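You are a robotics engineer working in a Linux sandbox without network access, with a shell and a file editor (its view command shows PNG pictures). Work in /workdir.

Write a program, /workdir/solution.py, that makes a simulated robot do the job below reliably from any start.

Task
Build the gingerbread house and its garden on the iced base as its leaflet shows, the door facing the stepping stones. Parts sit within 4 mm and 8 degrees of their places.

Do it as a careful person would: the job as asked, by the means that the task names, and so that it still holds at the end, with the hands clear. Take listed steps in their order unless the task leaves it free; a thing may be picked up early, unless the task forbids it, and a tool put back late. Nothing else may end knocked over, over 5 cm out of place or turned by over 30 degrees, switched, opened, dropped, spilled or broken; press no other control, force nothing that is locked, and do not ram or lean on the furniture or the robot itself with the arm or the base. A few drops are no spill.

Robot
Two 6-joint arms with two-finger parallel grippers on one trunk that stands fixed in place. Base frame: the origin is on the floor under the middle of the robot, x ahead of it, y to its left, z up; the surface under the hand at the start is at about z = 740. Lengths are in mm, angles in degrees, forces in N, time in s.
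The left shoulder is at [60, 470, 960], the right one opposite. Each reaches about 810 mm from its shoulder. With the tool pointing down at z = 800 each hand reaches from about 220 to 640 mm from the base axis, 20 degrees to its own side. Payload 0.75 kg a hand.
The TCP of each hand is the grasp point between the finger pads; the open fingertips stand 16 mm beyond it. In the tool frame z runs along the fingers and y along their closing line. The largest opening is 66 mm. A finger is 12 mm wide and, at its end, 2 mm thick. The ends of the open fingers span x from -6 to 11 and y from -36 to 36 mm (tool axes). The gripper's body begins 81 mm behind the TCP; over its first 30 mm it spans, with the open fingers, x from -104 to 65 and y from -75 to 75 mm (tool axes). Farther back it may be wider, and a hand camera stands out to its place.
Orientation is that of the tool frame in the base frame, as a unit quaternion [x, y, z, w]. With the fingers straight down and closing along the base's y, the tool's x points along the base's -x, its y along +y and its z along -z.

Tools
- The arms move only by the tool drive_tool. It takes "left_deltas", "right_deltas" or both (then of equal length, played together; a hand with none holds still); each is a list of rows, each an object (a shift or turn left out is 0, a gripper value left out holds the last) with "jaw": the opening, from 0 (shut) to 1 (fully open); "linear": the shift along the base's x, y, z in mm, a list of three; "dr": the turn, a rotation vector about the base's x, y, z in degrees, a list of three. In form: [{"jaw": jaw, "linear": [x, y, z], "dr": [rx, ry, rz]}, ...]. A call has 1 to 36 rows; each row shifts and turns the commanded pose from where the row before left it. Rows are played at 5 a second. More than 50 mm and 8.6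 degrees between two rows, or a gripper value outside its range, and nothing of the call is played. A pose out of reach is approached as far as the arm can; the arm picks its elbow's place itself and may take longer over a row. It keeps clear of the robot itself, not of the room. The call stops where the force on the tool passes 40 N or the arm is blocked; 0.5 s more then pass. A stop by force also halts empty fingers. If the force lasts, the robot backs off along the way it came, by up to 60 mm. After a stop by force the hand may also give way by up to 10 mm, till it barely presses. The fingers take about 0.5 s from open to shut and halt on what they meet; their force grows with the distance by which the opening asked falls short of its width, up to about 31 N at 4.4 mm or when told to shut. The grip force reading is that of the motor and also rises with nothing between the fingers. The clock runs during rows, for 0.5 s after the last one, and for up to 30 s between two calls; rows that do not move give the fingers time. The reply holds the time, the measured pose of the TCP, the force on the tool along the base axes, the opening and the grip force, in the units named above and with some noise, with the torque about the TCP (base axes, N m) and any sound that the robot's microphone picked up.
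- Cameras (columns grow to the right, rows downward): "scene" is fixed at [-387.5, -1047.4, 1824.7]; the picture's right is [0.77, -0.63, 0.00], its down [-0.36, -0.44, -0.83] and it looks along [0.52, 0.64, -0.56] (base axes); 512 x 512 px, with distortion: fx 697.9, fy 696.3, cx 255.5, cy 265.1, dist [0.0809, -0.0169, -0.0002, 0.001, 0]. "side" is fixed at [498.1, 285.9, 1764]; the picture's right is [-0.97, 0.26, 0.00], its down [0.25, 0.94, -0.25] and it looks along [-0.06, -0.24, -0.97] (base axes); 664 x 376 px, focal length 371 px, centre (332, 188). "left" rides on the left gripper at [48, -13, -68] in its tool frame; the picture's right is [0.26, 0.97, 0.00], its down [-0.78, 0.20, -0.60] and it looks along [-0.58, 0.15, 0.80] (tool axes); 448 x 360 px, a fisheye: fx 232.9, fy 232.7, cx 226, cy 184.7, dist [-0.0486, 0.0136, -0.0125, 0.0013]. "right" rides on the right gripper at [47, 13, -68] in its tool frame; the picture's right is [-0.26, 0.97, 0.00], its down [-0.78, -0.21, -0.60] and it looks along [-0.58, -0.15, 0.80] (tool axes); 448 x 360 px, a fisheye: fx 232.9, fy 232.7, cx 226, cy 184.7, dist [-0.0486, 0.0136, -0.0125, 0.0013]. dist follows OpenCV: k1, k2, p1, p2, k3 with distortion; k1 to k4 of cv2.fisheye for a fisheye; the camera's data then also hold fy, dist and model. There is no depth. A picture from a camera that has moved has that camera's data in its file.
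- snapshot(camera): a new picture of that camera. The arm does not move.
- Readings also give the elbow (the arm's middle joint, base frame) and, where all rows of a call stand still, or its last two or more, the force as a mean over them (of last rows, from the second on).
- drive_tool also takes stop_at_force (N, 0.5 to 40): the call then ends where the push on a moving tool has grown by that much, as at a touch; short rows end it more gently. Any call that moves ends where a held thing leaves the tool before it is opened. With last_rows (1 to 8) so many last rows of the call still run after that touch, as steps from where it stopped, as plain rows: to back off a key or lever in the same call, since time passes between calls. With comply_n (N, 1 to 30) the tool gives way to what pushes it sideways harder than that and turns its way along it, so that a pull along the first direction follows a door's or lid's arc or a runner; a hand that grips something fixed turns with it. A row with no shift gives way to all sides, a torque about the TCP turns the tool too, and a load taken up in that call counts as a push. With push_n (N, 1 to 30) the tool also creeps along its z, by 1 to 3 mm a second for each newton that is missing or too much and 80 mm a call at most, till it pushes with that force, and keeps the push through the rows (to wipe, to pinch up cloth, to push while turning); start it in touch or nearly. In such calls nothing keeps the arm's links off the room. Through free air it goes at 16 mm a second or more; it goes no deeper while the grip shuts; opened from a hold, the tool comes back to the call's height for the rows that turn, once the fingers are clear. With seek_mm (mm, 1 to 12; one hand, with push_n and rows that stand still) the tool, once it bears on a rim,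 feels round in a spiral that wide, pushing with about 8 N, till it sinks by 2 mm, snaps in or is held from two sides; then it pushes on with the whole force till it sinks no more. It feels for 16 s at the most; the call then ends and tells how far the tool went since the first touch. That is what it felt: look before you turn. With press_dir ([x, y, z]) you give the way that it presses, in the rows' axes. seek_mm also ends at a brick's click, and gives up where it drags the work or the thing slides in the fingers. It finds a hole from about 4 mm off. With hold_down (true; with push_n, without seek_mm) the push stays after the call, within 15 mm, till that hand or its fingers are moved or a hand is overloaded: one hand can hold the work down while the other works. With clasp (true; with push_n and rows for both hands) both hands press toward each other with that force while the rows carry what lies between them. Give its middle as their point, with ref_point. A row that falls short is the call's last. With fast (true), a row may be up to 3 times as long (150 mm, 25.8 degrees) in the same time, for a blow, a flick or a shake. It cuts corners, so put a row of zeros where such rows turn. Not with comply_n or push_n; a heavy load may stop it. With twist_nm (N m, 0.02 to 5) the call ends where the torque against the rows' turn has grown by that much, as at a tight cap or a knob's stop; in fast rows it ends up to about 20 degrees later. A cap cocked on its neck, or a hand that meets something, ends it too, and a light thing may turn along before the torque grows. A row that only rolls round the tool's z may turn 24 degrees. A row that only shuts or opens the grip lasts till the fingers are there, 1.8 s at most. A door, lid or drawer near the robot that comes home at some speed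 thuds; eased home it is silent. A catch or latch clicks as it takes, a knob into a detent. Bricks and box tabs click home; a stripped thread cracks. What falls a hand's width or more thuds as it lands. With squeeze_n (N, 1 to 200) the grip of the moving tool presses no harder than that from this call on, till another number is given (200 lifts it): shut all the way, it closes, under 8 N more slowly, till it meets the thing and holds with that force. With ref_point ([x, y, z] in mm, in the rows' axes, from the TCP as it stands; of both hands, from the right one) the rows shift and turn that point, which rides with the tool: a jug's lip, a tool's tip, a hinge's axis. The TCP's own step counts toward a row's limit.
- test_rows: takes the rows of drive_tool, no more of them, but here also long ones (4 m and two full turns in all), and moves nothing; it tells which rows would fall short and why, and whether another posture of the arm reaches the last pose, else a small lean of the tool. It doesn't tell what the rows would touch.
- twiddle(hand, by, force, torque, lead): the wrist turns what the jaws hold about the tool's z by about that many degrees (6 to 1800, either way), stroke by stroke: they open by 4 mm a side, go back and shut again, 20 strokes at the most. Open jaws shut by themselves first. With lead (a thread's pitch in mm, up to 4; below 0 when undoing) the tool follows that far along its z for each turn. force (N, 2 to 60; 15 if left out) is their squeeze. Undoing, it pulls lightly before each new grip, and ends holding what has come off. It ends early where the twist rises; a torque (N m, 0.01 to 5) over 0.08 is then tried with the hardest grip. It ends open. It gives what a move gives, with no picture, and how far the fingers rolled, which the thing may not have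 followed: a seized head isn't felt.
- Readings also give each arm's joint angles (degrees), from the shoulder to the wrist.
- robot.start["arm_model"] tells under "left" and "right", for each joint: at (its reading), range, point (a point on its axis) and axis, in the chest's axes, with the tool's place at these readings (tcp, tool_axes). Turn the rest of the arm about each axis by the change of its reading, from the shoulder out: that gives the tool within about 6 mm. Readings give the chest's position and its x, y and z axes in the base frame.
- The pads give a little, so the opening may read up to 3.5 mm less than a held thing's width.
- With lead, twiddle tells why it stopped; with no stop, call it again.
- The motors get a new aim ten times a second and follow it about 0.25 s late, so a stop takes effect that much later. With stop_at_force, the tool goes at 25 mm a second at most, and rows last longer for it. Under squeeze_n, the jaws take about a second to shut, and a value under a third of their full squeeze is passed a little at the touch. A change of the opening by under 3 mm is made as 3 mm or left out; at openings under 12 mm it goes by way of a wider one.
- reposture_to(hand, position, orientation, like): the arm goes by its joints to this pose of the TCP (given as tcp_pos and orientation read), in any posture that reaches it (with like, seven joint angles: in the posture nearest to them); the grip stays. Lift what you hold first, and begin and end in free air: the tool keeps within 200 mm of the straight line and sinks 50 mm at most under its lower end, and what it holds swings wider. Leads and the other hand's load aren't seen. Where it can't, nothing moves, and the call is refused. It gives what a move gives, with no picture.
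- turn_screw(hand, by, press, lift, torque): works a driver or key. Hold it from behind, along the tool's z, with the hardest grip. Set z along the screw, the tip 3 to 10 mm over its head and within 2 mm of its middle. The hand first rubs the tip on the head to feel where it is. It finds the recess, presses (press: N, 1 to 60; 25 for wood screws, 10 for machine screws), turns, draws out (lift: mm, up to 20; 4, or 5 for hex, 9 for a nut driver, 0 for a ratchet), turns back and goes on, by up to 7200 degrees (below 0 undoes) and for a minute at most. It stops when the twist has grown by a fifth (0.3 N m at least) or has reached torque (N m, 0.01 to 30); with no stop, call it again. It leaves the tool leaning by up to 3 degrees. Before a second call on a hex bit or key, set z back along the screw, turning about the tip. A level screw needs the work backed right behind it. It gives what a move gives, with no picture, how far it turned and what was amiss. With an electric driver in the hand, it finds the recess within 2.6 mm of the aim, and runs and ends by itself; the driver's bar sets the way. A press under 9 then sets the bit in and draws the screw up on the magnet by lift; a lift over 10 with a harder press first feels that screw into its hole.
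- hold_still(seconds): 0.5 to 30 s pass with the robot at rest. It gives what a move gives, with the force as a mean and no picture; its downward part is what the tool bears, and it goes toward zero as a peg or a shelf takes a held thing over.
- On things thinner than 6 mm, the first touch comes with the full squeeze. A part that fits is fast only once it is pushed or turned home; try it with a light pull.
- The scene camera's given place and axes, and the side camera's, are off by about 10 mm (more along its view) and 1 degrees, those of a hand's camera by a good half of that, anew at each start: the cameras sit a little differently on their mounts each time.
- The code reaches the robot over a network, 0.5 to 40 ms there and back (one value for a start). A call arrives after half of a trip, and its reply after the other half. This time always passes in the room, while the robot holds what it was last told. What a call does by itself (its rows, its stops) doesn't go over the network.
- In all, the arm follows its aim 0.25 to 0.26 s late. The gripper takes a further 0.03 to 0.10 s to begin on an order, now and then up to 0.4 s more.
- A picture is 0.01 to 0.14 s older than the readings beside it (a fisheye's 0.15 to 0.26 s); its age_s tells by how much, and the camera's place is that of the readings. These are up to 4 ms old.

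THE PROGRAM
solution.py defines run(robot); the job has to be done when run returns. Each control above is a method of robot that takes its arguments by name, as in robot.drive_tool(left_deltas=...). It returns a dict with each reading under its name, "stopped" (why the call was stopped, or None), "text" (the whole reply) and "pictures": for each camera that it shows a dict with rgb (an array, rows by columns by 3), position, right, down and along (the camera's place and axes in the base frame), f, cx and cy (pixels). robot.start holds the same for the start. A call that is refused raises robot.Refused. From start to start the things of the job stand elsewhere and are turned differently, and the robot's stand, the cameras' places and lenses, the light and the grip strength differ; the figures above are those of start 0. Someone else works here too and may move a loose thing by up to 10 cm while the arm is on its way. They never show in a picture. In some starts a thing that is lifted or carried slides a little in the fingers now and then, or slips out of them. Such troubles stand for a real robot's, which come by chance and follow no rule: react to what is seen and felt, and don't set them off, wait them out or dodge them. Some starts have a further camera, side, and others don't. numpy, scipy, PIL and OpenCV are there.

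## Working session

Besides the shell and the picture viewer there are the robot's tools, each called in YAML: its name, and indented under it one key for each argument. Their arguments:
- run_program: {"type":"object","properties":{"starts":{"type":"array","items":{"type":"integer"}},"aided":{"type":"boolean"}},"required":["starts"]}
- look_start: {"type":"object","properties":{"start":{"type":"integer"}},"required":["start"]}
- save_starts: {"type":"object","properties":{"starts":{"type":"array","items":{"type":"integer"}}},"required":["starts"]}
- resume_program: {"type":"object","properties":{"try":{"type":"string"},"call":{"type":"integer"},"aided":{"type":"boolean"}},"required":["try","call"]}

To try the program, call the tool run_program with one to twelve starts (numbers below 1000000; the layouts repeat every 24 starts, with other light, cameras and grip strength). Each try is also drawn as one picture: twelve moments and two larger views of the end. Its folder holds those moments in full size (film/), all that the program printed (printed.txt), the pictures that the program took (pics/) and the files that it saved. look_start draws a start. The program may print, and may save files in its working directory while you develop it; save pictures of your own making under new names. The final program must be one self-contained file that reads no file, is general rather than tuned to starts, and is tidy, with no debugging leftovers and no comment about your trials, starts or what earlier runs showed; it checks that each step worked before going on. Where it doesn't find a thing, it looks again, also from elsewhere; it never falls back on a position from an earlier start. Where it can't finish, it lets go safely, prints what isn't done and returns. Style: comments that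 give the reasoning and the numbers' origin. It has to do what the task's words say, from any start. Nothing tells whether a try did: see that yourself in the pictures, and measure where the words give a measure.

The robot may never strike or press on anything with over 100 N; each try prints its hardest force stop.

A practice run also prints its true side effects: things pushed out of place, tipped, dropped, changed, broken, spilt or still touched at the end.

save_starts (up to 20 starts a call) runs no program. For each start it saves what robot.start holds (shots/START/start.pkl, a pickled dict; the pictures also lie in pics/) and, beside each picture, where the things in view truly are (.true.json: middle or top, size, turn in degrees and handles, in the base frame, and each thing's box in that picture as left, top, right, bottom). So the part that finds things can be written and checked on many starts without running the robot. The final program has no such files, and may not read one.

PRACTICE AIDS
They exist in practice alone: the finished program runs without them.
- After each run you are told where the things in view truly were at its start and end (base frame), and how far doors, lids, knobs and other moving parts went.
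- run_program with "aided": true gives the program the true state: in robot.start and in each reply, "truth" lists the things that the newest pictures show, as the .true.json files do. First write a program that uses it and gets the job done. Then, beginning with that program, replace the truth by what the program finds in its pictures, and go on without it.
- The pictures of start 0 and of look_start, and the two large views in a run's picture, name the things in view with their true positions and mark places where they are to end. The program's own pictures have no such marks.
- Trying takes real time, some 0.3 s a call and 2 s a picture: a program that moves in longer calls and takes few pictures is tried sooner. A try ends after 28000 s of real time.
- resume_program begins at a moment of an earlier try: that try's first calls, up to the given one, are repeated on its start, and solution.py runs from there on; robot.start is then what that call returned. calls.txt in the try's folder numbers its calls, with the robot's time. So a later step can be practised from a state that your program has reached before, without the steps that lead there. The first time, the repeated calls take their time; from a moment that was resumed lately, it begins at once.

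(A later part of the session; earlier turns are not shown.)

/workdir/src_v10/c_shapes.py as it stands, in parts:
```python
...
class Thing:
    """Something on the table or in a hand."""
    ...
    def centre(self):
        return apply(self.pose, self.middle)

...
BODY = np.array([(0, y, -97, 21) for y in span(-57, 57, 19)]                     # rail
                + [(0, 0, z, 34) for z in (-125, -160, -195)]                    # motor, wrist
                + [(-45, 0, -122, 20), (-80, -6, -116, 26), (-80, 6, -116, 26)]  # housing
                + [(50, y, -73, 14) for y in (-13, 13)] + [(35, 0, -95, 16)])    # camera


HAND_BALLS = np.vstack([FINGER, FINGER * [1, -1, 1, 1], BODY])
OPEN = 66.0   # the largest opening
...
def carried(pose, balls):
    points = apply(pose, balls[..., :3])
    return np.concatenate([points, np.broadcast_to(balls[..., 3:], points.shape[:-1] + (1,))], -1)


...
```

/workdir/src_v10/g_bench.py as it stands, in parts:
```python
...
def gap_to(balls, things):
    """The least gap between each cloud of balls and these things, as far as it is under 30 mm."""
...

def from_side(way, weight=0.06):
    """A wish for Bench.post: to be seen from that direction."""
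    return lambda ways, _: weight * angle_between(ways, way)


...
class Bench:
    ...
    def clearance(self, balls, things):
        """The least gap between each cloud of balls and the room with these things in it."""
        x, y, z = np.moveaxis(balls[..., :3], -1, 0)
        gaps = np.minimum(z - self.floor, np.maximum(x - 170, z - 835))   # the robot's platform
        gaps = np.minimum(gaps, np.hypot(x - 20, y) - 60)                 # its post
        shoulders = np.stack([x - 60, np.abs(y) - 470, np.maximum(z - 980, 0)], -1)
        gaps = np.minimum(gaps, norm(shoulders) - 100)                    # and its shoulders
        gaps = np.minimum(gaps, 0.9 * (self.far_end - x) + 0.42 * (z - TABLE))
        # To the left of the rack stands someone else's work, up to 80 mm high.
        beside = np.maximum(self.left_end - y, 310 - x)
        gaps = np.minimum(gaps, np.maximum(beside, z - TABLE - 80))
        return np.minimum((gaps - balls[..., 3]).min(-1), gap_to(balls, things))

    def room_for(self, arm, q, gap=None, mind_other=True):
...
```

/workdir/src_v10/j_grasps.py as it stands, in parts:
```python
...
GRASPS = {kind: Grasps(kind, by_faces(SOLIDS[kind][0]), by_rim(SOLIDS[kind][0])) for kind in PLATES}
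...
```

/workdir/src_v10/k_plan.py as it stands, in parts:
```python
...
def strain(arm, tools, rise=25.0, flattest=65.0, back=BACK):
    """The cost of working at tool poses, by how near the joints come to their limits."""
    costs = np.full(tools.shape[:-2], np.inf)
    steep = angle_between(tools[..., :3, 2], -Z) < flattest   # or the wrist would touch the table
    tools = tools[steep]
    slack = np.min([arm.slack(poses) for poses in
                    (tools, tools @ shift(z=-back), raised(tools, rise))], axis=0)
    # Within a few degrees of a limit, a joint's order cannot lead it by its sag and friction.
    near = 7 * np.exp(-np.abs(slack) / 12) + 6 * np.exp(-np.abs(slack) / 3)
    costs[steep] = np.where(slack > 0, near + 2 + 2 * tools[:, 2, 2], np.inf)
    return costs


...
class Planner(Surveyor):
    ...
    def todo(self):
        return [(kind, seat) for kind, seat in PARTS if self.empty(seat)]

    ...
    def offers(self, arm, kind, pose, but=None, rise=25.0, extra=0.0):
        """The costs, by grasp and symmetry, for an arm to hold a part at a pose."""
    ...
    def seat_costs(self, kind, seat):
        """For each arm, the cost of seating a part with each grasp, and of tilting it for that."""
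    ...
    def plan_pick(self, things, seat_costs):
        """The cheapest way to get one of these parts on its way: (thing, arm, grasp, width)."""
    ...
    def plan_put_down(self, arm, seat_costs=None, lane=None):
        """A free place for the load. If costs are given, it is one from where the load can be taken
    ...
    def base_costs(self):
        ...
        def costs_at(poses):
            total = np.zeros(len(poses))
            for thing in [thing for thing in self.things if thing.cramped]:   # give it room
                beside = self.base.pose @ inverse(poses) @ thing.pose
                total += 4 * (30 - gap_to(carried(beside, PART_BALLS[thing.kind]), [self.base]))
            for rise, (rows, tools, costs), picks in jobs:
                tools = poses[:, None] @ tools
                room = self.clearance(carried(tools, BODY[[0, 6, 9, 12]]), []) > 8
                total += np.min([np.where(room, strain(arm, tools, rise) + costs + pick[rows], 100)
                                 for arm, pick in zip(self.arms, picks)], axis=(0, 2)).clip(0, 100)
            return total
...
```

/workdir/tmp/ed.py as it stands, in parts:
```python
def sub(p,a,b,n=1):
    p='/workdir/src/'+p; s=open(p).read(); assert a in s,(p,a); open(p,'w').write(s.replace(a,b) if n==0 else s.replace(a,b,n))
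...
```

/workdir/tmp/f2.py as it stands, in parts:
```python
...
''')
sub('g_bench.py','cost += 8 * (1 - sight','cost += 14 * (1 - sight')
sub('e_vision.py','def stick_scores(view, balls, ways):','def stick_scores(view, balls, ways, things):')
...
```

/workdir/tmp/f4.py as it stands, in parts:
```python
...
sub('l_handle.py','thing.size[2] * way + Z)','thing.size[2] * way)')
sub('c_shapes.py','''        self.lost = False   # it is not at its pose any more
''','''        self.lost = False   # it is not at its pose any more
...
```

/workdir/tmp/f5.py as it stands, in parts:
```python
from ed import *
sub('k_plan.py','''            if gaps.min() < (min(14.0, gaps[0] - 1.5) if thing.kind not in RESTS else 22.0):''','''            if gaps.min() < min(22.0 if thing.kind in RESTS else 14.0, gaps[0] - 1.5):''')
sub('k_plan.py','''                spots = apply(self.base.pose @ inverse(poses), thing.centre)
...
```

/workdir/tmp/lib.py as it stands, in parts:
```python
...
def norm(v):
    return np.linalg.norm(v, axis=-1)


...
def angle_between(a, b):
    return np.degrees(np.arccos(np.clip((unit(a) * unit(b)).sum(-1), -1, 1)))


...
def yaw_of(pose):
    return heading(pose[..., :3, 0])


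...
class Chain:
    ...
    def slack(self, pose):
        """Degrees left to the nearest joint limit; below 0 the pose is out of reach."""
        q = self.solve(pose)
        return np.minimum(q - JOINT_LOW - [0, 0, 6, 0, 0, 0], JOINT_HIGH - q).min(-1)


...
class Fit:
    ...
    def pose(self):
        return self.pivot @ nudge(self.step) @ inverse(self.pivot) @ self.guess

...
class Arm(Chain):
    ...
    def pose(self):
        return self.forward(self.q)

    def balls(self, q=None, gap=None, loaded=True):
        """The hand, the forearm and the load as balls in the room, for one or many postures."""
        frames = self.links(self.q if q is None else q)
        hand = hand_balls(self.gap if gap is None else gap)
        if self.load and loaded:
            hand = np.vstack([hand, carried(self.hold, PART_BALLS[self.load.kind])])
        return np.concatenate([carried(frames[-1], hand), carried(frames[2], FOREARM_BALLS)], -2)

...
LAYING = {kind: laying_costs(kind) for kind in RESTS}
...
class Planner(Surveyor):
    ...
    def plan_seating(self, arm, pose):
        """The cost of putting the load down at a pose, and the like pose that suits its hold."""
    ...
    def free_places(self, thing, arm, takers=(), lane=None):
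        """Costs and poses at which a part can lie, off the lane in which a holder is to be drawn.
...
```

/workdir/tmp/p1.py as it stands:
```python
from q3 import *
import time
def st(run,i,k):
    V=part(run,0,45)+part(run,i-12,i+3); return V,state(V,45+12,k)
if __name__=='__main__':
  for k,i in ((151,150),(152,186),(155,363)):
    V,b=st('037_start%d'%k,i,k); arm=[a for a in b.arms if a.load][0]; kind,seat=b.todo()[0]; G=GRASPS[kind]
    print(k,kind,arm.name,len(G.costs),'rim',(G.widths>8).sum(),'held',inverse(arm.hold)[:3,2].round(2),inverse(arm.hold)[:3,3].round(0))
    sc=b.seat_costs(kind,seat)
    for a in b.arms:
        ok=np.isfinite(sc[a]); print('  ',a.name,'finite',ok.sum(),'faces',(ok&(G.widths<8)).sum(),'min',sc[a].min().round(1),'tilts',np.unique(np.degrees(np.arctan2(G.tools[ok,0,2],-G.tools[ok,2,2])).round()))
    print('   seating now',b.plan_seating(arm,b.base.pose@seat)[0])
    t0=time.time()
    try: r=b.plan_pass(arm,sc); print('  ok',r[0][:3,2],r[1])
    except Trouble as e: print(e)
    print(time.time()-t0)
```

```bash
cd /workdir/tmp; cat dbg.py; cat fake2.py; cat ed.py
```

```text
# ---- development only ----
import resource, pickle, time, traceback, os
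np.set_printoptions(precision=2,suppress=True,linewidth=170)
NOTE=open('note.txt','w'); T0=time.time(); VIEWS=[]; MOVES=[]; NOW={'t':0,'calls':0,'wait':0}
def say(*a): print('[%4.0f %4.0f %3d]'%(time.time()-T0,NOW['t'],len(VIEWS)),*a,file=NOTE,flush=True)
class Spy:
    def __init__(s,r): s.r=r; s.start=r.start; s.Refused=r.Refused
    def __getattr__(s,n):
        def f(**kw):
            t=time.time()
            try: r=getattr(s.r,n)(**kw)
            except s.Refused as e: say('REFUSED',n,str(e)[:110]); raise
            NOW['wait']+=time.time()-t; NOW['calls']+=1; NOW['t']=r.get('t',NOW['t']); NOW['last']=r
            if r.get('stopped'): say('STOP',r['stopped'])
            return r
        return f
def wrap_method(cls,name):
    def deco(g):
        f=getattr(cls,name); setattr(cls,name,lambda s,*a,**k:g(f,s,*a,**k))
    return deco
@wrap_method(Bench,'snap')
def _(f,s,arm):
    v=f(s,arm); v.index=len(VIEWS); r=NOW['last']; p=r['pictures'][arm.name]
    VIEWS.append(dict(pic={**p,'rgb':cv2.imencode('.png',p['rgb'])[1]},pose=v.pose,hands=v.hands,balance=v.balance,arm=arm.name,reading=arm.reading,zero=arm.zero,mount=arm.mount,truth=r.get('truth'),
        things=[(t.kind,t.pose.copy(),t.seat is not None,any(a.load is t for a in s.arms)) for t in s.things],call=NOW['calls'],t=NOW['t']))
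    return v
@wrap_method(Arm,'follow')
def _(f,s,path,*a,**k):
    q0=s.q; f(s,path,*a,**k); MOVES.append((s.name,q0,path[-1],s.q,s.trim.copy(),np.diff(np.vstack([q0,path]),axis=0)[-1],len(path)))
DONE=[0,0]
def dump():
    while DONE[0]<len(VIEWS):
        a,b=DONE[0],min(DONE[0]+90,len(VIEWS)); pickle.dump(dict(views=VIEWS[a:b],moves=MOVES[DONE[1]:]),open('log_%04d.pkl'%a,'wb')); DONE[:]=b,len(MOVES); VIEWS[a:b]=[0]*(b-a)
def finish():
    dump(); say('end; waited %.0f cpu %.0f calls %d rss %d'%(NOW['wait'],time.process_time(),NOW['calls'],resource.getrusage(0).ru_maxrss/1024))
# kinematic stand-in with perfect perception: checks that planning and paths work
import pickle,sys,numpy as np,os,time,traceback
from world import *
import lib as S
class R:
    class Refused(Exception): pass
    def __init__(s,k):
        s.start=pickle.load(open(f'/workdir/shots/{k}/start.pkl','rb')); s.r=dict(s.start); s.T={n:S.Arm(s,n).pose for n in('left','right')}; s.rows=0; s.width={}
    def out(s,n):
        T=s.T[n]; s.r.update({n+'_tcp_pos':T[:3,3],n+'_orientation':S.Rotation.from_matrix(T[:3,:3]).as_quat(),n+'_joint angles':np.insert(S.Chain(n).solve(T),2,0),'stopped':None}); return dict(s.r)
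    def reposture_to(s,hand,**k): return s.out(hand)
    def drive_tool(s,**k):
        for n in s.T:
            if n+'_deltas' in k:
                for row in k[n+'_deltas']:
                    s.T[n]=S.moved(s.T[n],np.r_[row['linear'],row['dr']]); s.rows+=1
                    if 'jaw' in row: s.r[n+"_finger_gap"]=row["jaw"]*66 if row["jaw"]*66>4 else s.width[n]; s.r[n+"_grip_force"]=10
                s.rows+=2.5
                return s.out(n)
    def snapshot(s,camera): return {'pictures':s.start['pictures']}
class F:
    def __init__(s,kind,guess,views,*a,**k): s.pose=s.guess=guess; s.match=s.share=1; s.count=100; s.thing=Thing(kind,guess); s.views=views; s.step=np.zeros(6)
S.Fit=F; S.find_stick=lambda views,pose,*a:(pose,np.ones(len(views))); S.Arm.order_for=lambda s,q,lead=0: s.forward(q); S.Builder.calibrate=lambda s,n:None; S.Builder.lower=lambda s,arm,seat,*a:(arm.glide(s.base.pose@seat@inverse(arm.hold)),True)[1]
import world as W; W.R0=R
def wrapm(name,g):
    f=getattr(S.Builder,name); setattr(S.Builder,name,lambda s,*a,**k:(g(s,*a),f(s,*a,**k))[1])
wrapm('close_on',lambda s,arm,t,g,w:s.robot.width.__setitem__(arm.name,w-1))
wrapm('pick',lambda s,t,arm,*a:print(t.kind[:4]+':'+arm.name[0].upper(),end='',flush=True))
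wrapm('hand_over',lambda s,*a:print('~',end='')); wrapm('put_down',lambda s,*a:print('_',end=' ')); wrapm('drag',lambda s,h,st:(s.robot.width.update(left=0,right=0),print(h.kind,st[:2],end=' ')))
wrapm('seat',lambda s,arm,seat:print('>%s%.0f'%(arm.name[0].upper(),s.plan_seating(arm,s.base.pose@seat)[0]),end=' '))
if __name__=='__main__':
  for k in map(int,sys.argv[1:]):
    t0=time.time(); b=world(k,S.Builder); b.rack_place=Thing('rack',b.rack.pose); print(k,end=' ')
    try:
        for arm in sorted(b.arms,key=lambda a:-abs(a.pose[1,3])): b.travel(arm,arm.home,shoo=False)
        b.arrange()
        for n in range(70):
            b.idle+=1; m=len(b.todo())
            if b.step(): break
            if len(b.todo())<m: b.idle=0
        else: print('ENDLESS',b.todo()[0][0])
    except Trouble as e: print('TROUBLE',e,[(f.name,f.lineno) for f in traceback.extract_tb(e.__traceback__)][1:],end=' ')
    print('| %.0f s sim, %.0f cpu'%(b.robot.rows*.2,time.time()-t0))
def sub(p,a,b,n=1):
    p='/workdir/src/'+p; s=open(p).read(); assert a in s,(p,a); open(p,'w').write(s.replace(a,b) if n==0 else s.replace(a,b,n))
def between(p,a,b,new):
    "replace from the start of a up to the start of b (b=None: to the end)"
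    p='/workdir/src/'+p; s=open(p).read(); i=s.index(a); j=len(s) if b is None else s.index(b,i+1); open(p,'w').write(s[:i]+new+s[j:])
```

```bash
cd /workdir/tmp; cat > r9.py <<'E'
from p1 import *
for k,i in ((168,229),(169,231)):
    V,b=st('039_start%d'%k,i,k); print(k,b.base.centre.round(),yaw_of(b.base.pose).round(),b.rack.centre.round(),[(t.kind,t.centre.round()) for t in b.things if t.seat is None and t.kind not in ('base','rack','fence')])
    arm=[a for a in b.arms if a.load][0]; kind,seat=b.todo()[0]; sc=b.seat_costs(kind,seat)
    print('  ',kind,arm.name,{a.name:c.min().round(1) for a,c in sc.items()},(b.base.pose@seat)[:3,3].round())
    t0=time.time(); pose=b.plan_put_down(arm,sc); print('  put',S.Thing(kind,pose).centre.round(),pose[:3,2].round(2),time.time()-t0)
    t=arm.load; arm.load=None; t.pose=pose
    th,a,g,w=b.plan_pick([t],sc); T=pose@g; bb=S.carried(T,S.BODY)
    print('  pick',a.name,T[:3,3].round(),T[:3,2].round(2),'slack',a.slack(T).round(),'plat',(np.maximum(bb[:,0]-170,bb[:,2]-835)-bb[:,3]).min().round(), b.offers(a,kind,pose,t,extra=sc[a]).min())
E
python3 r9.py
python3 - <<'E'
from ed import *
sub('g_bench.py','''def from_side(''','''def off_platform(balls):
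    """The least gap between each cloud of balls and the platform on which the robot stands."""
    return (np.maximum(balls[..., 0] - 170, balls[..., 2] - 835) - balls[..., 3]).min(-1)


def from_side(''')
sub('g_bench.py','''        gaps = np.minimum(z - self.floor, np.maximum(x - 170, z - 835))   # the robot's platform
        gaps = np.minimum(gaps, np.hypot(x - 20, y) - 60)                 # its post
        shoulders = np.stack([x - 60, np.abs(y) - 470, np.maximum(z - 980, 0)], -1)
        gaps = np.minimum(gaps, norm(shoulders) - 100)                    # and its shoulders
''','''        gaps = np.minimum(z - self.floor, np.hypot(x - 20, y) - 60)   # the robot's post
        shoulders = np.stack([x - 60, np.abs(y) - 470, np.maximum(z - 980, 0)], -1)
        gaps = np.minimum(gaps, norm(shoulders) - 100)                # and its shoulders
''')
sub('g_bench.py','''        return np.minimum((gaps - balls[..., 3]).min(-1), gap_to(balls, things))
''','''        return np.min([(gaps - balls[..., 3]).min(-1), off_platform(balls), gap_to(balls, things)],
                      axis=0)
''')
sub('k_plan.py','''    """The cost of working at tool poses, by how near the joints come to their limits."""''','''    """The cost of working at tool poses, by how near the arm comes to its limits."""''')
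sub('k_plan.py','''    costs[steep] = np.where(slack > 0''','''    # Up to 24 mm short of its own platform, the robot may hold a hand back.
    near += np.interp(off_platform(carried(tools, CORNERS)), (14, 22, 30), (12, 3, 0))
    costs[steep] = np.where(slack > 0''')
sub('k_plan.py','carried(tools, BODY[[0, 6, 9, 12]])','carried(tools, CORNERS)')
sub('c_shapes.py','''(35, 0, -95, 16)])    # camera


''','''(35, 0, -95, 16)])    # camera
CORNERS = BODY[[0, 6, 9, 12]]   # for a rough check: the rail's ends, the wrist and the housing
''')
E
cd ..; python3 build.py; cd tmp; python3 r9.py
```

```text
168 [365.  71. 749.] -179.0 [459. 316. 748.] [('leaflet', array([812.,  21., 875.])), ('block', array([ 399., -177.,  750.])), ('lollipop', array([ 545., -281.,  747.])), ('lollipop', array([ 387., -204.,  799.])), ('cap', array([ 383., -245.,  768.]))]
   lollipop right {'left': np.float64(0.6), 'right': np.float64(inf)} [448. 125. 796.]
  put [ 310. -237.  748.] [-0.34  0.92  0.18] 3.945422649383545
  pick left [ 298. -208.  759.] [ 0.24 -0.66 -0.71] slack 1.0 plat 31.0 14.57356450528308
169 [359.  79. 749.] -179.0 [490. 316. 746.] [('leaflet', array([842.,  50., 875.])), ('block', array([ 494., -179.,  749.])), ('lollipop', array([ 375., -117.,  748.])), ('lollipop', array([280., -87., 748.])), ('cap', array([ 453., -236.,  766.])), ('stem', array([ 419., -165.,  771.]))]
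   stem right {'left': np.float64(2.0), 'right': np.float64(8.5)} [315. 124. 744.]
  put [ 260. -164.  749.] [ 0.    0.99 -0.16] 5.085829496383667
  pick left [ 260. -154.  759.] [ 0.   -0.76 -0.65] slack 11.0 plat 12.0 10.680415387549377
168 [365.  71. 749.] -179.0 [459. 316. 748.] [('leaflet', array([812.,  21., 875.])), ('block', array([ 399., -177.,  750.])), ('lollipop', array([ 545., -281.,  747.])), ('lollipop', array([ 387., -204.,  799.])), ('cap', array([ 383., -245.,  768.]))]
   lollipop right {'left': np.float64(0.6), 'right': np.float64(inf)} [448. 125. 796.]
  put [ 310. -237.  748.] [-0.34  0.92  0.18] 4.531022548675537
  pick left [ 298. -208.  759.] [ 0.24 -0.66 -0.71] slack 1.0 plat 31.0 14.57356450528308
169 [359.  79. 749.] -179.0 [490. 316. 746.] [('leaflet', array([842.,  50., 875.])), ('block', array([ 494., -179.,  749.])), ('lollipop', array([ 375., -117.,  748.])), ('lollipop', array([280., -87., 748.])), ('cap', array([ 453., -236.,  766.])), ('stem', array([ 419., -165.,  771.]))]
   stem right {'left': np.float64(2.0), 'right': np.float64(8.5)} [315. 124. 744.]
  put [ 285. -214.  749.] [ 0.    0.99 -0.16] 4.969294309616089
  pick left [ 285. -204.  759.] [ 0.   -0.76 -0.65] slack 2.0 plat 37.0 16.33625133570915
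```

```bash
cd /workdir/tmp; cat ../src/j_grasps.py; cat > r10.py <<'E'
from p1 import *
for k,i in ((168,229),(169,231)):
    V,b=st('039_start%d'%k,i,k)
    arm=[a for a in b.arms if a.load][0]; kind,seat=b.todo()[0]; sc=b.seat_costs(kind,seat); t=arm.load
    out=[]; t0=time.time(); G=GRASPS[kind]
    for n,(extra,pose) in enumerate(S.itertools.islice(b.free_places(t,arm,b.arms),0,1500)):
        tk={a.name:b.offers(a,kind,pose,extra=sc[a]).min() for a in b.arms if np.isfinite(sc[a]).any()}
        if min(tk.values())>14: continue
        gv=b.offers(arm,kind,pose,extra=S.LAYING[kind]).min(1); r=gv.argmin()
        out.append((min(tk.values())+gv.min()+extra,n,extra,S.Thing(kind,pose).centre.round(),pose[:3,2].round(1),{a:round(c,1) for a,c in tk.items()},gv.min().round(1),'now',b.plan_seating(arm,pose)[0].round(1),'tilt',S.angle_between(G.tools[r,:3,2],Z).round()))
    print(k,time.time()-t0,len(out))
    for o in sorted(out,key=lambda o:o[0])[:12]: print('  ',*o)
E
python3 r10.py
```

```text
# ---------------------------------------------------------------------------------------------
# The ways to hold each kind
# ---------------------------------------------------------------------------------------------

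# The turns that leave a part looking the same.
SPINS = turn(2, span(0, 345, 15))
SYMMETRY = {kind: turn(2, [0, 180]) for kind in PLATES}
SYMMETRY.update({'roof': shift()[None], 'lollipop': SPINS, 'stem': SPINS, 'cap': SPINS,
                 'candy stick': np.vstack([SPINS, SPINS @ turn(0, 180)])})


def unseen(kind, holds, margin=0.0):
    """An endless cost where a hold turns a lollipop's stick away from the hand's camera."""
    return np.where((kind == 'lollipop') & (holds[..., 0, 2] > 0.1 - margin), np.inf, 0)


def fingertips(past=0.0):
    """Turns a frame into a tool pose whose fingertips reach `past` beyond that frame's origin."""
    return shift(-TIP_X, 0, np.asarray(past) - TIP_Z)


class Grasps:
    """Tool poses in a part's frame, with the part's width there and a cost for a poor hold.

    Each stands for all that its part's symmetry makes of it, as the hand cannot tell those apart.
    """

    def __init__(self, kind, *sets):
        tools, widths, costs = (np.concatenate(column) for column in zip(*sets))
        balls = carried(tools, hand_balls(widths + 6))
        free = (Thing(kind, shift()).distance(balls[..., :3], 20) - balls[..., 3]).min(-1) > 0.5
        self.kind = kind
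        self.tools, self.widths, self.costs = tools[free], widths[free], costs[free]

    def around(self, pose):
        """The tool poses at a part, by grasp and by symmetry."""
        return pose @ SYMMETRY[self.kind] @ self.tools[:, None]


def by_faces(solid):
    """A plate between the pads, from any side. Off its middle, a push turns it in the grip."""
    step = max(solid.size[0] / 4, 6.5)
    tilts = np.r_[span(-60, 60, 10), span(80, 280, 20)]
    x, z, tilt, roll = grid(step * np.arange(4), span(6, 2 * solid.size[2], 0.8 * step), tilts,
                            (0, 180))
    tools = shift(x, 0, z) @ aim(0, tilt, roll) @ fingertips()
    across, back = grid((-4, 0, 4), (1, 5, 9, 13, 17))
    pad = apply(tools, np.c_[TIP_X + across, 0 * back, TIP_Z - back])
    inside = solid.planar(pad[..., 0], pad[..., 2]) < 0
    cover, root = inside.mean(1), apply(tools, [TIP_X, 0, TIP_Z - 30])
    keep = (cover > 0.55) & (inside[:, back < 6].mean(1) > 0.8)
    keep &= solid.planar(root[:, 0], root[:, 2]) > -3   # no deeper than the hand backs off
    costs = 4 * (1 - cover) + np.abs(pad[..., 0].mean(1)) / 12
    return tools[keep], np.full(keep.sum(), solid.thick), costs[keep]


def by_rim(solid):
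    """A plate that has fallen flat, between two places on its rim that face each other.

    That is a poor hold, and costs more than a detour by the other hand.
    """
    points, normals = along(np.vstack([solid.outline, solid.outline[:1]]), 6)
    i, j = np.nonzero(norm(points[:, None] - points) > 0)
    line = points[i] - points[j]
    slant = np.maximum(angle_between(line, normals[i]), angle_between(-line, normals[j]))
    middle = (points[i] + points[j]) / 2
    costs = 18 + slant / 6 + norm(middle - solid.centre[::2]) / 10
    good = np.flatnonzero((slant < 24) & (norm(line) < OPEN - 5) & (middle[:, 0] >= 0)
                          & (solid.planar(*middle.T) < -2))
    pick, tilt = grid(good[np.argsort(costs[good])[:40]], (-30, -15, 0, 15, 30))
    past = solid.thick / 2 - 1 - TIP_HALF * np.abs(np.sin(np.radians(tilt)))
    frames = shift(middle[pick, 0], 0, middle[pick, 1]) @ turn(0, 90)
    tools = frames @ aim(heading(line[pick]) - 90, tilt) @ fingertips(past)
    return (np.vstack([tools, tools @ shift(2 * TIP_X) @ turn(2, 180)]),
            np.tile(norm(line[pick]), 2), np.tile(costs[pick], 2))


def about_axis(width, heights, pasts, tilts, bearings=(0,), rolls=(0, 180), axis=(0, 0, 0), cost=0):
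    """A round part, at these heights on its axis. The farther past that, the safer the hold."""
    height, past, bearing, tilt, roll = grid(heights, pasts, bearings, tilts, rolls)
    tools = shift(*axis[:2], height) @ aim(bearing, tilt, roll) @ fingertips(past)
    return tools, np.full(len(tools), width), cost + 0.4 * (max(pasts) - past) + np.abs(height) / 50


GRASPS = {kind: Grasps(kind, by_faces(SOLIDS[kind][0]), by_rim(SOLIDS[kind][0])) for kind in PLATES}
GRASPS.update({kind: Grasps(kind, *sets) for kind, sets in {
    'roof': [about_axis(19.0, [17], [2, 5], [0, 10, 20, *span(30, 54, 4)], span(0, 345, 15),
                        axis=KNOB)],
    'candy stick': [about_axis(9.0, [0, -22], [1, 2.5, 4], span(40, 140, 10))],
    'lollipop': [about_axis(23.0, [0], [2, 4], [*span(0, 60, 5), *span(70, 150, 10)],
                            rolls=span(0, 345, 15))],
    # End to end, a stem can only be got out of a tight spot.
    'stem': [about_axis(18.0, [19, 24], [3, 6], span(0, 130, 5)),
             about_axis(44.0, [22], [2, 3.5], [90], rolls=(90, 270), cost=15)],
    'cap': [about_axis(28.5, [5.5], [2, 3, 4], [*span(0, 50, 5), *span(130, 180, 10)])]}.items()})
168 175.93123769760132 184
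   5.3095441139987685 61 1.0 [260. -87. 748.] [0.3 0.9 0.2] {'left': np.float64(3.6)} 0.7 now inf tilt 100.0
   5.95019837639696 101 0.0 [ 285. -112.  748.] [0.3 0.9 0.2] {'left': np.float64(5.3)} 0.7 now inf tilt 100.0
   6.141923840748494 148 0.0 [ 310. -137.  748.] [0.  1.  0.2] {'left': np.float64(5.5)} 0.6 now inf tilt 100.0
   6.481264158281026 8 0.0 [310. -87. 748.] [-0.6  0.8  0.2] {'left': np.float64(5.7)} 0.8 now inf tilt 100.0
   6.576818686983692 103 0.0 [ 285. -112.  748.] [-0.3  0.9  0.2] {'left': np.float64(5.9)} 0.6 now inf tilt 100.0
   6.711238992600122 60 1.0 [260. -87. 748.] [0.6 0.8 0.2] {'left': np.float64(5.0)} 0.7 now inf tilt 100.0
   6.81725264219469 48 0.0 [ 310. -112.  748.] [0.  1.  0.2] {'left': np.float64(6.1)} 0.7 now inf tilt 100.0
   6.825519406265926 255 0.0 [ 310. -162.  748.] [0.3 0.9 0.2] {'left': np.float64(6.2)} 0.6 now inf tilt 100.0
   7.011244113495975 50 0.0 [ 310. -112.  748.] [-0.6  0.8  0.2] {'left': np.float64(6.3)} 0.7 now inf tilt 100.0
   7.060419667737889 30 0.0 [285. -87. 748.] [-0.6  0.8  0.2] {'left': np.float64(6.3)} 0.8 now inf tilt 90.0
   7.094637835823652 59 1.0 [260. -87. 748.] [0.9 0.5 0.2] {'left': np.float64(5.4)} 0.7 now inf tilt 100.0
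   7.222043034045399 256 0.0 [ 310. -162.  748.] [0.  1.  0.2] {'left': np.float64(6.6)} 0.6 now inf tilt 100.0
169 332.378782749176 841
   37.524983838757194 346 30.0 [ 285. -139.  762.] [0. 0. 1.] {'left': np.float64(5.7), 'right': np.float64(10.7)} 1.8 now inf tilt 130.0
   37.524983838757194 349 30.0 [ 285. -139.  762.] [0. 0. 1.] {'left': np.float64(5.7), 'right': np.float64(10.7)} 1.8 now inf tilt 130.0
   37.524983838757194 352 30.0 [ 285. -139.  762.] [0. 0. 1.] {'left': np.float64(5.7), 'right': np.float64(10.7)} 1.8 now inf tilt 130.0
   37.524983838757194 355 30.0 [ 285. -139.  762.] [0. 0. 1.] {'left': np.float64(5.7), 'right': np.float64(10.7)} 1.8 now inf tilt 130.0
   37.524983838757194 358 30.0 [ 285. -139.  762.] [0. 0. 1.] {'left': np.float64(5.7), 'right': np.float64(10.7)} 1.8 now inf tilt 130.0
   37.524983838757194 361 30.0 [ 285. -139.  762.] [0. 0. 1.] {'left': np.float64(5.7), 'right': np.float64(10.7)} 1.8 now inf tilt 130.0
   37.66842892299783 348 30.0 [ 285. -139.  762.] [0. 0. 1.] {'left': np.float64(5.9), 'right': np.float64(10.7)} 1.8 now inf tilt 130.0
   37.66842892299783 351 30.0 [ 285. -139.  762.] [0. 0. 1.] {'left': np.float64(5.9), 'right': np.float64(10.7)} 1.8 now inf tilt 130.0
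   37.66842892299783 354 30.0 [ 285. -139.  762.] [0. 0. 1.] {'left': np.float64(5.9), 'right': np.float64(10.7)} 1.8 now inf tilt 130.0
   37.66842892299783 357 30.0 [ 285. -139.  762.] [0. 0. 1.] {'left': np.float64(5.9), 'right': np.float64(10.7)} 1.8 now inf tilt 130.0
   37.66842892299783 360 30.0 [ 285. -139.  762.] [0. 0. 1.] {'left': np.float64(5.9), 'right': np.float64(10.7)} 1.8 now inf tilt 130.0
   37.66842892299783 363 30.0 [ 285. -139.  762.] [0. 0. 1.] {'left': np.float64(5.9), 'right': np.float64(10.7)} 1.8 now inf tilt 130.0
```

```bash
cd /workdir/runs; for d in 03[6-9]_*; do grep -h "put_down\|TROUBLE\|pick " $d/note.txt | sed -E 's/^\[[^]]*\] //; s/ +/ /g; s/\[ /[/g; s/\.//g' | awk -v d=${d: -3} '{a[NR]=$0} END{for(i=1;i<=NR;i++) if(a[i]~/^put_down/) print d, substr(a[i-1],11,62),"|",substr(a[i],10),"|",substr(a[i+1],6,68)}'; done | sed 's/gap [0-9]* //g'
```

```text
134 roof [257 -94 778] right tilt 1 slack 39 | [310 -190 740] | True stem [398 -84 784] right tilt 50 slack 27
134 stem [398 -84 784] right tilt 50 slack 27 | [585 -290 740] | True wall [497 329 795] left tilt 1 slack 38
134 roof [697 -268 776] right tilt 38 slack 15 | [285 -190 740] | True roof [287 -190 772] left tilt 41 slack 12
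134 lollipop [378 -248 770] right tilt 39 slack 18 | [367 -209 751] | True lollipop [359 -189 770] right tilt 46 slack 38
134 lollipop [553 -179 768] right tilt 15 slack 19 | [342 -184 751] | True lollipop [332 -161 769] right tilt 46 slack 38
135 roof [757 -371 773] right tilt 46 slack 9 | [285 -190 740] | True roof [294 -185 779] right tilt 29 slack 32
135 lollipop [290 -262 771] right tilt 15 slack 43 | [267 -146 751] | True lollipop [258 -161 764] left tilt 24 slack 13
135 lollipop [213 -343 770] right tilt 47 slack 35 | [528 -409 751] | True lollipop [534 -390 769] right tilt 47 slack 29
136 lollipop [419 -165 767] right tilt 1 slack 33 | [410 -277 751] | True lollipop [303 -169 771] right tilt 1 slack 37
136 lollipop [303 -169 771] right tilt 1 slack 37 | [565 -351 751] | True stem [462 -251 785] right tilt 49 slack 33
136 stem [462 -251 785] right tilt 49 slack 33 | [585 -297 740] | True wall [420 180 792] left tilt 10 slack 40
136 roof [762 -416 774] right tilt 46 slack 9 | [335 -397 740] | True roof [333 -395 778] right tilt 42 slack 38
136 lollipop [585 -346 772] right tilt 42 slack 9 | [460 -242 751] | True lollipop [456 -222 769] right tilt 36 slack 34
136 lollipop [456 -222 769] right tilt 36 slack 34 | [453 -216 751] | True lollipop [461 -194 770] right tilt 46 slack 27
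137 lollipop [348 -9 769] right tilt 20 slack 29 | [330 -160 751] | True wall [514 314 800] left tilt 1 slack 35
137 lollipop [679 -72 771] right tilt 48 slack 6 | [522 -297 751] | True lollipop [537 -280 770] right tilt 47 slack 32
138 lollipop [661 -263 766] right tilt 42 slack 10 | [373 -120 751] | True lollipop [359 -105 769] right tilt 25 slack 30
139 lollipop [393 -103 770] right tilt 13 slack 30 | [540 -370 751] | True lollipop [339 0 769] right tilt 12 slack 26
139 lollipop [339 0 769] right tilt 12 slack 26 | [547 -307 751] | True stem [345 -184 785] right tilt 50 slack 38
139 stem [345 -184 785] right tilt 50 slack 38 | [535 -220 752] | True wall [494 229 793] left tilt 10 slack 34
139 roof [765 -340 775] right tilt 46 slack 8 | [535 -117 740] | True roof [541 -122 780] right tilt 46 slack 23
139 stem [535 -243 769] right tilt 6 slack 24 | [535 -220 752] | True stem [535 -242 769] right tilt 1 slack 22
139 stem [535 -242 769] right tilt 1 slack 22 | [535 -220 752] | True stem [535 -242 770] right tilt 1 slack 22
139 stem [535 -242 770] right tilt 1 slack 22 | [535 -220 752] | True stem [535 -237 769] right tilt 49 slack 22
139 stem [535 -237 769] right tilt 49 slack 22 | [460 -167 740] | True stem [459 -169 784] right tilt 9 slack 33
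141 lollipop [384 -70 772] right tilt 15 slack 29 | [347 -202 751] | True wall [467 330 794] left tilt 10 slack 36
141 roof [712 -262 775] right tilt 42 slack 12 | [535 8 740] | True roof [531 8 773] left tilt 34 slack 15
141 lollipop [590 -309 769] right tilt 39 slack 25 | [317 -136 751] | True lollipop [310 -117 771] right tilt 47 slack 35
142 lollipop [342 -16 773] right tilt 17 slack 30 | [343 -142 751] | True lollipop [348 55 767] left tilt 14 slack 33
142 lollipop [348 55 767] left tilt 14 slack 33 | [323 283 751] | True wall [502 387 798] left tilt 1 slack 40
142 roof [748 -218 775] right tilt 50 slack 5 | [535 48 740] | True roof [536 47 775] left tilt 20 slack 11
143 roof [314 -36 775] right tilt 10 slack 33 | [260 -216 740] | True lollipop [400 61 771] left tilt 11 slack 29
143 lollipop [400 61 771] left tilt 11 slack 29 | [298 219 751] | True wall [490 276 795] left tilt 10 slack 38
143 roof [659 -277 776] right tilt 30 slack 21 | [635 -266 740] | TROUBLE the right hand has lost its load [('pick', 2248), ('lift', 2
144 roof [697 -286 776] right tilt 38 slack 16 | [535 -188 740] | True roof [538 -194 776] right tilt 41 slack 20
144 lollipop [387 -203 798] right tilt 11 slack 43 | [618 2 751] | True lollipop [635 13 764] left tilt 47 slack 3
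144 LE the lollipop does not go in [('step', 2801), ('build_in', 2 | [280 215 751] | True lollipop [260 213 770] left tilt 19 slack 43
144 lollipop [260 213 770] left tilt 19 slack 43 | [278 193 751] | True lollipop [285 211 768] left tilt 20 slack 42
144 lollipop [543 -264 765] right tilt 14 slack 27 | [297 -98 751] | True lollipop [313 -112 764] left tilt 16 slack 11
145 lollipop [307 -13 768] right tilt 6 slack 23 | [327 -124 751] | True stem [386 -43 784] right tilt 50 slack 29
145 stem [386 -43 784] right tilt 50 slack 29 | [310 -63 740] | True wall [486 315 793] left tilt 10 slack 40
145 roof [768 -268 773] right tilt 50 slack 3 | [285 -213 740] | True roof [284 -214 778] right tilt 46 slack 38
145 LE the footed tree has been knocked [('step', 2801), ('build_i | [490 316 744] | True footed tree [271 6 806] right tilt 33 slack 9
146 stem [289 42 785] left tilt 48 slack 34 | [285 226 740] | True wall [457 319 795] left tilt 10 slack 40
146 LE the footed tree has been knocked [('step', 2801), ('build_i | [463 257 742] | TROUBLE no footed tree can be reached [('step', 2801), ('build_in', 
147 lollipop [282 -285 771] right tilt 18 slack 47 | [285 -87 751] | True lollipop [285 -107 764] left tilt 22 slack 22
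147 lollipop [362 -133 771] right tilt 1 slack 31 | [292 -88 751] | True lollipop [285 -107 769] right tilt 2 slack 36
147 lollipop [285 -107 769] right tilt 2 slack 36 | [292 -88 751] | True lollipop [284 -107 770] left tilt 23 slack 22
149 lollipop [407 183 771] left tilt 2 slack 38 | [310 269 751] | True lollipop [371 125 769] left tilt 2 slack 29
149 lollipop [371 125 769] left tilt 2 slack 29 | [265 -83 751] | True wall [490 368 796] left tilt 0 slack 41
149 roof [680 -193 777] right tilt 38 slack 15 | [310 -161 740] | True roof [310 -156 771] left tilt 38 slack 15
149 lollipop [285 -91 771] right tilt 3 slack 39 | [342 -155 751] | True lollipop [335 -136 769] right tilt 45 slack 37
150 stem [309 -12 779] left tilt 49 slack 28 | [228 -112 752] | True wall [455 348 794] left tilt 1 slack 44
150 roof [725 -275 776] right tilt 42 slack 11 | [535 9 740] | True roof [535 8 773] left tilt 37 slack 17
150 stem [207 4 771] right tilt 10 slack 27 | [574 -275 752] | True stem [561 -292 771] right tilt 48 slack 23
150 stem [561 -292 771] right tilt 48 slack 23 | [285 -91 740] | True stem [285 -92 785] right tilt 19 slack 39
150 lollipop [327 -131 770] right tilt 0 slack 35 | [542 -310 751] | True lollipop [533 -291 767] right tilt 47 slack 18
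152 roof [329 -53 775] right tilt 10 slack 34 | [285 -320 740] | True lollipop [328 -200 768] right tilt 2 slack 33
152 lollipop [328 -200 768] right tilt 2 slack 33 | [522 -380 751] | True wall [398 180 798] left tilt 10 slack 39
154 lollipop [281 55 770] left tilt 3 slack 30 | [302 150 751] | True wall [487 213 796] left tilt 9 slack 34
154 roof [761 -386 774] right tilt 46 slack 10 | [560 -315 740] | True roof [559 -320 780] right tilt 50 slack 30
154 lollipop [645 -231 769] right tilt 34 slack 17 | [503 -321 751] | True lollipop [511 -340 770] right tilt 45 slack 22
155 roof [324 -149 778] right tilt 1 slack 41 | [285 -216 740] | True lollipop [338 -34 763] right tilt 6 slack 23
155 lollipop [338 -34 763] right tilt 6 slack 23 | [293 -131 751] | True wall [442 265 795] left tilt 1 slack 42
155 lollipop [553 -180 766] right tilt 17 slack 20 | [348 -157 751] | True lollipop [333 -140 770] right tilt 25 slack 36
155 TROUBLE the fence cannot be passed on [('hand_over', 2350), (' | [363 276 741] | TROUBLE no candy stick can be reached [('step', 2801), ('build_in', 
156 lollipop [392 135 772] left tilt 4 slack 35 | [273 199 751] | TROUBLE the base is no longer where it was [('drag', 2594)]
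156 LE no free place for the footed tree [('step', 2875), ('arrang | [393 235 743] | True lollipop [259 -159 771] right tilt 25 slack 41
156 lollipop [259 -159 771] right tilt 25 slack 41 | [343 -276 751] | True wall [428 301 798] left tilt 13 slack 33
156 lollipop [257 220 769] left tilt 34 slack 30 | [485 159 751] | True lollipop [484 141 770] left tilt 39 slack 28
157 lollipop [352 -71 772] right tilt 1 slack 30 | [293 -176 751] | True wall [432 204 799] left tilt 31 slack 33
158 roof [256 -91 778] right tilt 0 slack 39 | [285 -164 740] | True stem [394 -85 785] right tilt 50 slack 30
158 stem [394 -85 785] right tilt 50 slack 30 | [385 -164 740] | TROUBLE the base is no longer where it was [('drag', 2594)]
158 roof [693 -270 776] right tilt 38 slack 15 | [285 -189 740] | True roof [285 -187 773] left tilt 42 slack 13
158 lollipop [378 -248 770] right tilt 34 slack 22 | [367 -207 751] | True lollipop [360 -189 770] right tilt 48 slack 37
158 lollipop [553 -179 767] right tilt 19 slack 21 | [385 -234 751] | True lollipop [387 -212 771] right tilt 46 slack 39
159 roof [758 -372 775] right tilt 46 slack 9 | [285 -164 740] | True roof [292 -165 780] right tilt 29 slack 31
159 lollipop [292 -259 770] right tilt 8 slack 39 | [298 145 751] | True lollipop [288 164 769] left tilt 20 slack 30
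160 lollipop [419 -164 767] right tilt 3 slack 34 | [410 -277 751] | True lollipop [302 -168 768] right tilt 3 slack 35
160 lollipop [302 -168 768] right tilt 3 slack 35 | [572 -332 751] | True stem [461 -254 784] right tilt 49 slack 34
160 stem [461 -254 784] right tilt 49 slack 34 | [360 -272 740] | True wall [464 186 795] left tilt 19 slack 38
160 roof [762 -418 775] right tilt 46 slack 9 | [335 -372 740] | True roof [343 -372 775] right tilt 38 slack 37
161 lollipop [349 -9 766] right tilt 17 slack 27 | [305 -178 751] | True wall [513 313 798] left tilt 10 slack 36
162 lollipop [662 -263 765] right tilt 28 slack 8 | [535 -434 751] | True lollipop [532 -456 770] right tilt 28 slack 33
163 lollipop [394 -105 768] right tilt 3 slack 28 | [535 -362 751] | True lollipop [340 -1 767] right tilt 10 slack 27
163 lollipop [340 -1 767] right tilt 10 slack 27 | [528 -261 751] | True stem [346 -184 784] right tilt 50 slack 37
163 stem [346 -184 784] right tilt 50 slack 37 | [599 -350 752] | True wall [495 228 793] left tilt 10 slack 34
163 roof [765 -339 777] right tilt 45 slack 8 | TROUBLE the right hand has lost its load [('put_down', 2398), ('travel', 1283), ('follow', 1091), ('play', 1070), ('check_load', 1035)] | True roof [745 -335 776] right tilt 53 slack 4
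163 stem [587 -367 773] right tilt 48 slack 27 | [485 -167 740] | True stem [483 -168 782] right tilt 9 slack 29
163 lollipop [533 -241 768] right tilt 46 slack 22 | [547 -332 751] | True lollipop [561 -317 770] right tilt 47 slack 30
165 lollipop [381 -71 774] right tilt 13 slack 27 | [373 -257 751] | True wall [469 330 799] left tilt 9 slack 36
165 roof [711 -264 776] right tilt 42 slack 13 | [535 8 740] | True roof [533 8 775] left tilt 30 slack 13
166 lollipop [339 -18 771] right tilt 11 slack 31 | [343 -142 751] | True lollipop [346 59 766] left tilt 2 slack 26
166 lollipop [346 59 766] left tilt 2 slack 26 | [342 279 751] | True wall [504 390 795] left tilt 1 slack 40
166 roof [748 -218 772] right tilt 49 slack 5 | [535 48 740] | True roof [534 48 770] left tilt 20 slack 11
167 roof [310 -36 776] right tilt 10 slack 33 | [260 -216 740] | True lollipop [398 62 770] left tilt 11 slack 27
167 lollipop [398 62 770] left tilt 11 slack 27 | [302 224 751] | True wall [490 276 795] left tilt 1 slack 36
167 lollipop [339 -261 770] right tilt 46 slack 18 | [367 -209 751] | True lollipop [360 -191 771] right tilt 48 slack 37
167 lollipop [360 -191 771] right tilt 48 slack 37 | [367 -209 751] | True lollipop [356 -191 771] right tilt 48 slack 37
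167 lollipop [356 -191 771] right tilt 48 slack 37 | [385 -336 751] | True lollipop [380 -316 771] right tilt 48 slack 35
168 roof [693 -289 775] right tilt 38 slack 16 | [560 -162 740] | True roof [560 -163 778] right tilt 49 slack 18
168 lollipop [389 -203 799] right tilt 12 slack 40 | [242 -218 751] | TROUBLE the lollipop was missed [('pick', 2340), ('close_on', 2309)]
169 lollipop [309 -11 767] left tilt 16 slack 27 | [305 -85 751] | True stem [387 -42 783] right tilt 51 slack 29
169 stem [387 -42 783] right tilt 51 slack 29 | [410 -164 740] | ct TROUBLE the stem is no longer where it was [('inspect', 2771)]
169 roof [768 -267 770] right tilt 50 slack 2 | [285 -189 740] | True roof [288 -189 773] left tilt 42 slack 11
169 stem [420 -165 772] right tilt 3 slack 32 | [260 -185 752] | TROUBLE the stem was missed [('pick', 2340), ('close_on', 2309)]
169 stem [261 -163 772] right tilt 8 slack 43 | [260 -185 752] | TROUBLE the stem was missed [('pick', 2340), ('close_on', 2309)]
170 stem [288 44 784] left tilt 48 slack 32 | [285 205 740] | True wall [459 318 796] left tilt 10 slack 39
171 lollipop [282 -284 771] right tilt 14 slack 42 | [285 -88 751] | True lollipop [285 -107 765] left tilt 19 slack 18
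171 lollipop [363 -131 769] right tilt 4 slack 34 | [285 -88 751] | True lollipop [285 -108 771] left tilt 20 slack 16
172 lollipop [318 -0 768] left tilt 9 slack 25 | [342 251 751] | True wall [534 318 791] left tilt 10 slack 33
172 stem [693 -297 777] right tilt 51 slack 15 | [485 20 740] | True stem [483 21 782] left tilt 20 slack 18
172 cap [297 -268 789] right tilt 15 slack 48 | [460 -230 740] | True cap [461 -231 769] right tilt 15 slack 35
173 lollipop [405 185 769] left tilt 3 slack 37 | [310 268 751] | True lollipop [374 127 770] left tilt 9 slack 34
173 lollipop [374 127 770] left tilt 9 slack 34 | [305 -90 751] | True wall [487 368 795] left tilt 1 slack 41
173 roof [679 -191 776] right tilt 38 slack 15 | [310 -162 740] | True roof [307 -152 765] left tilt 36 slack 15
```

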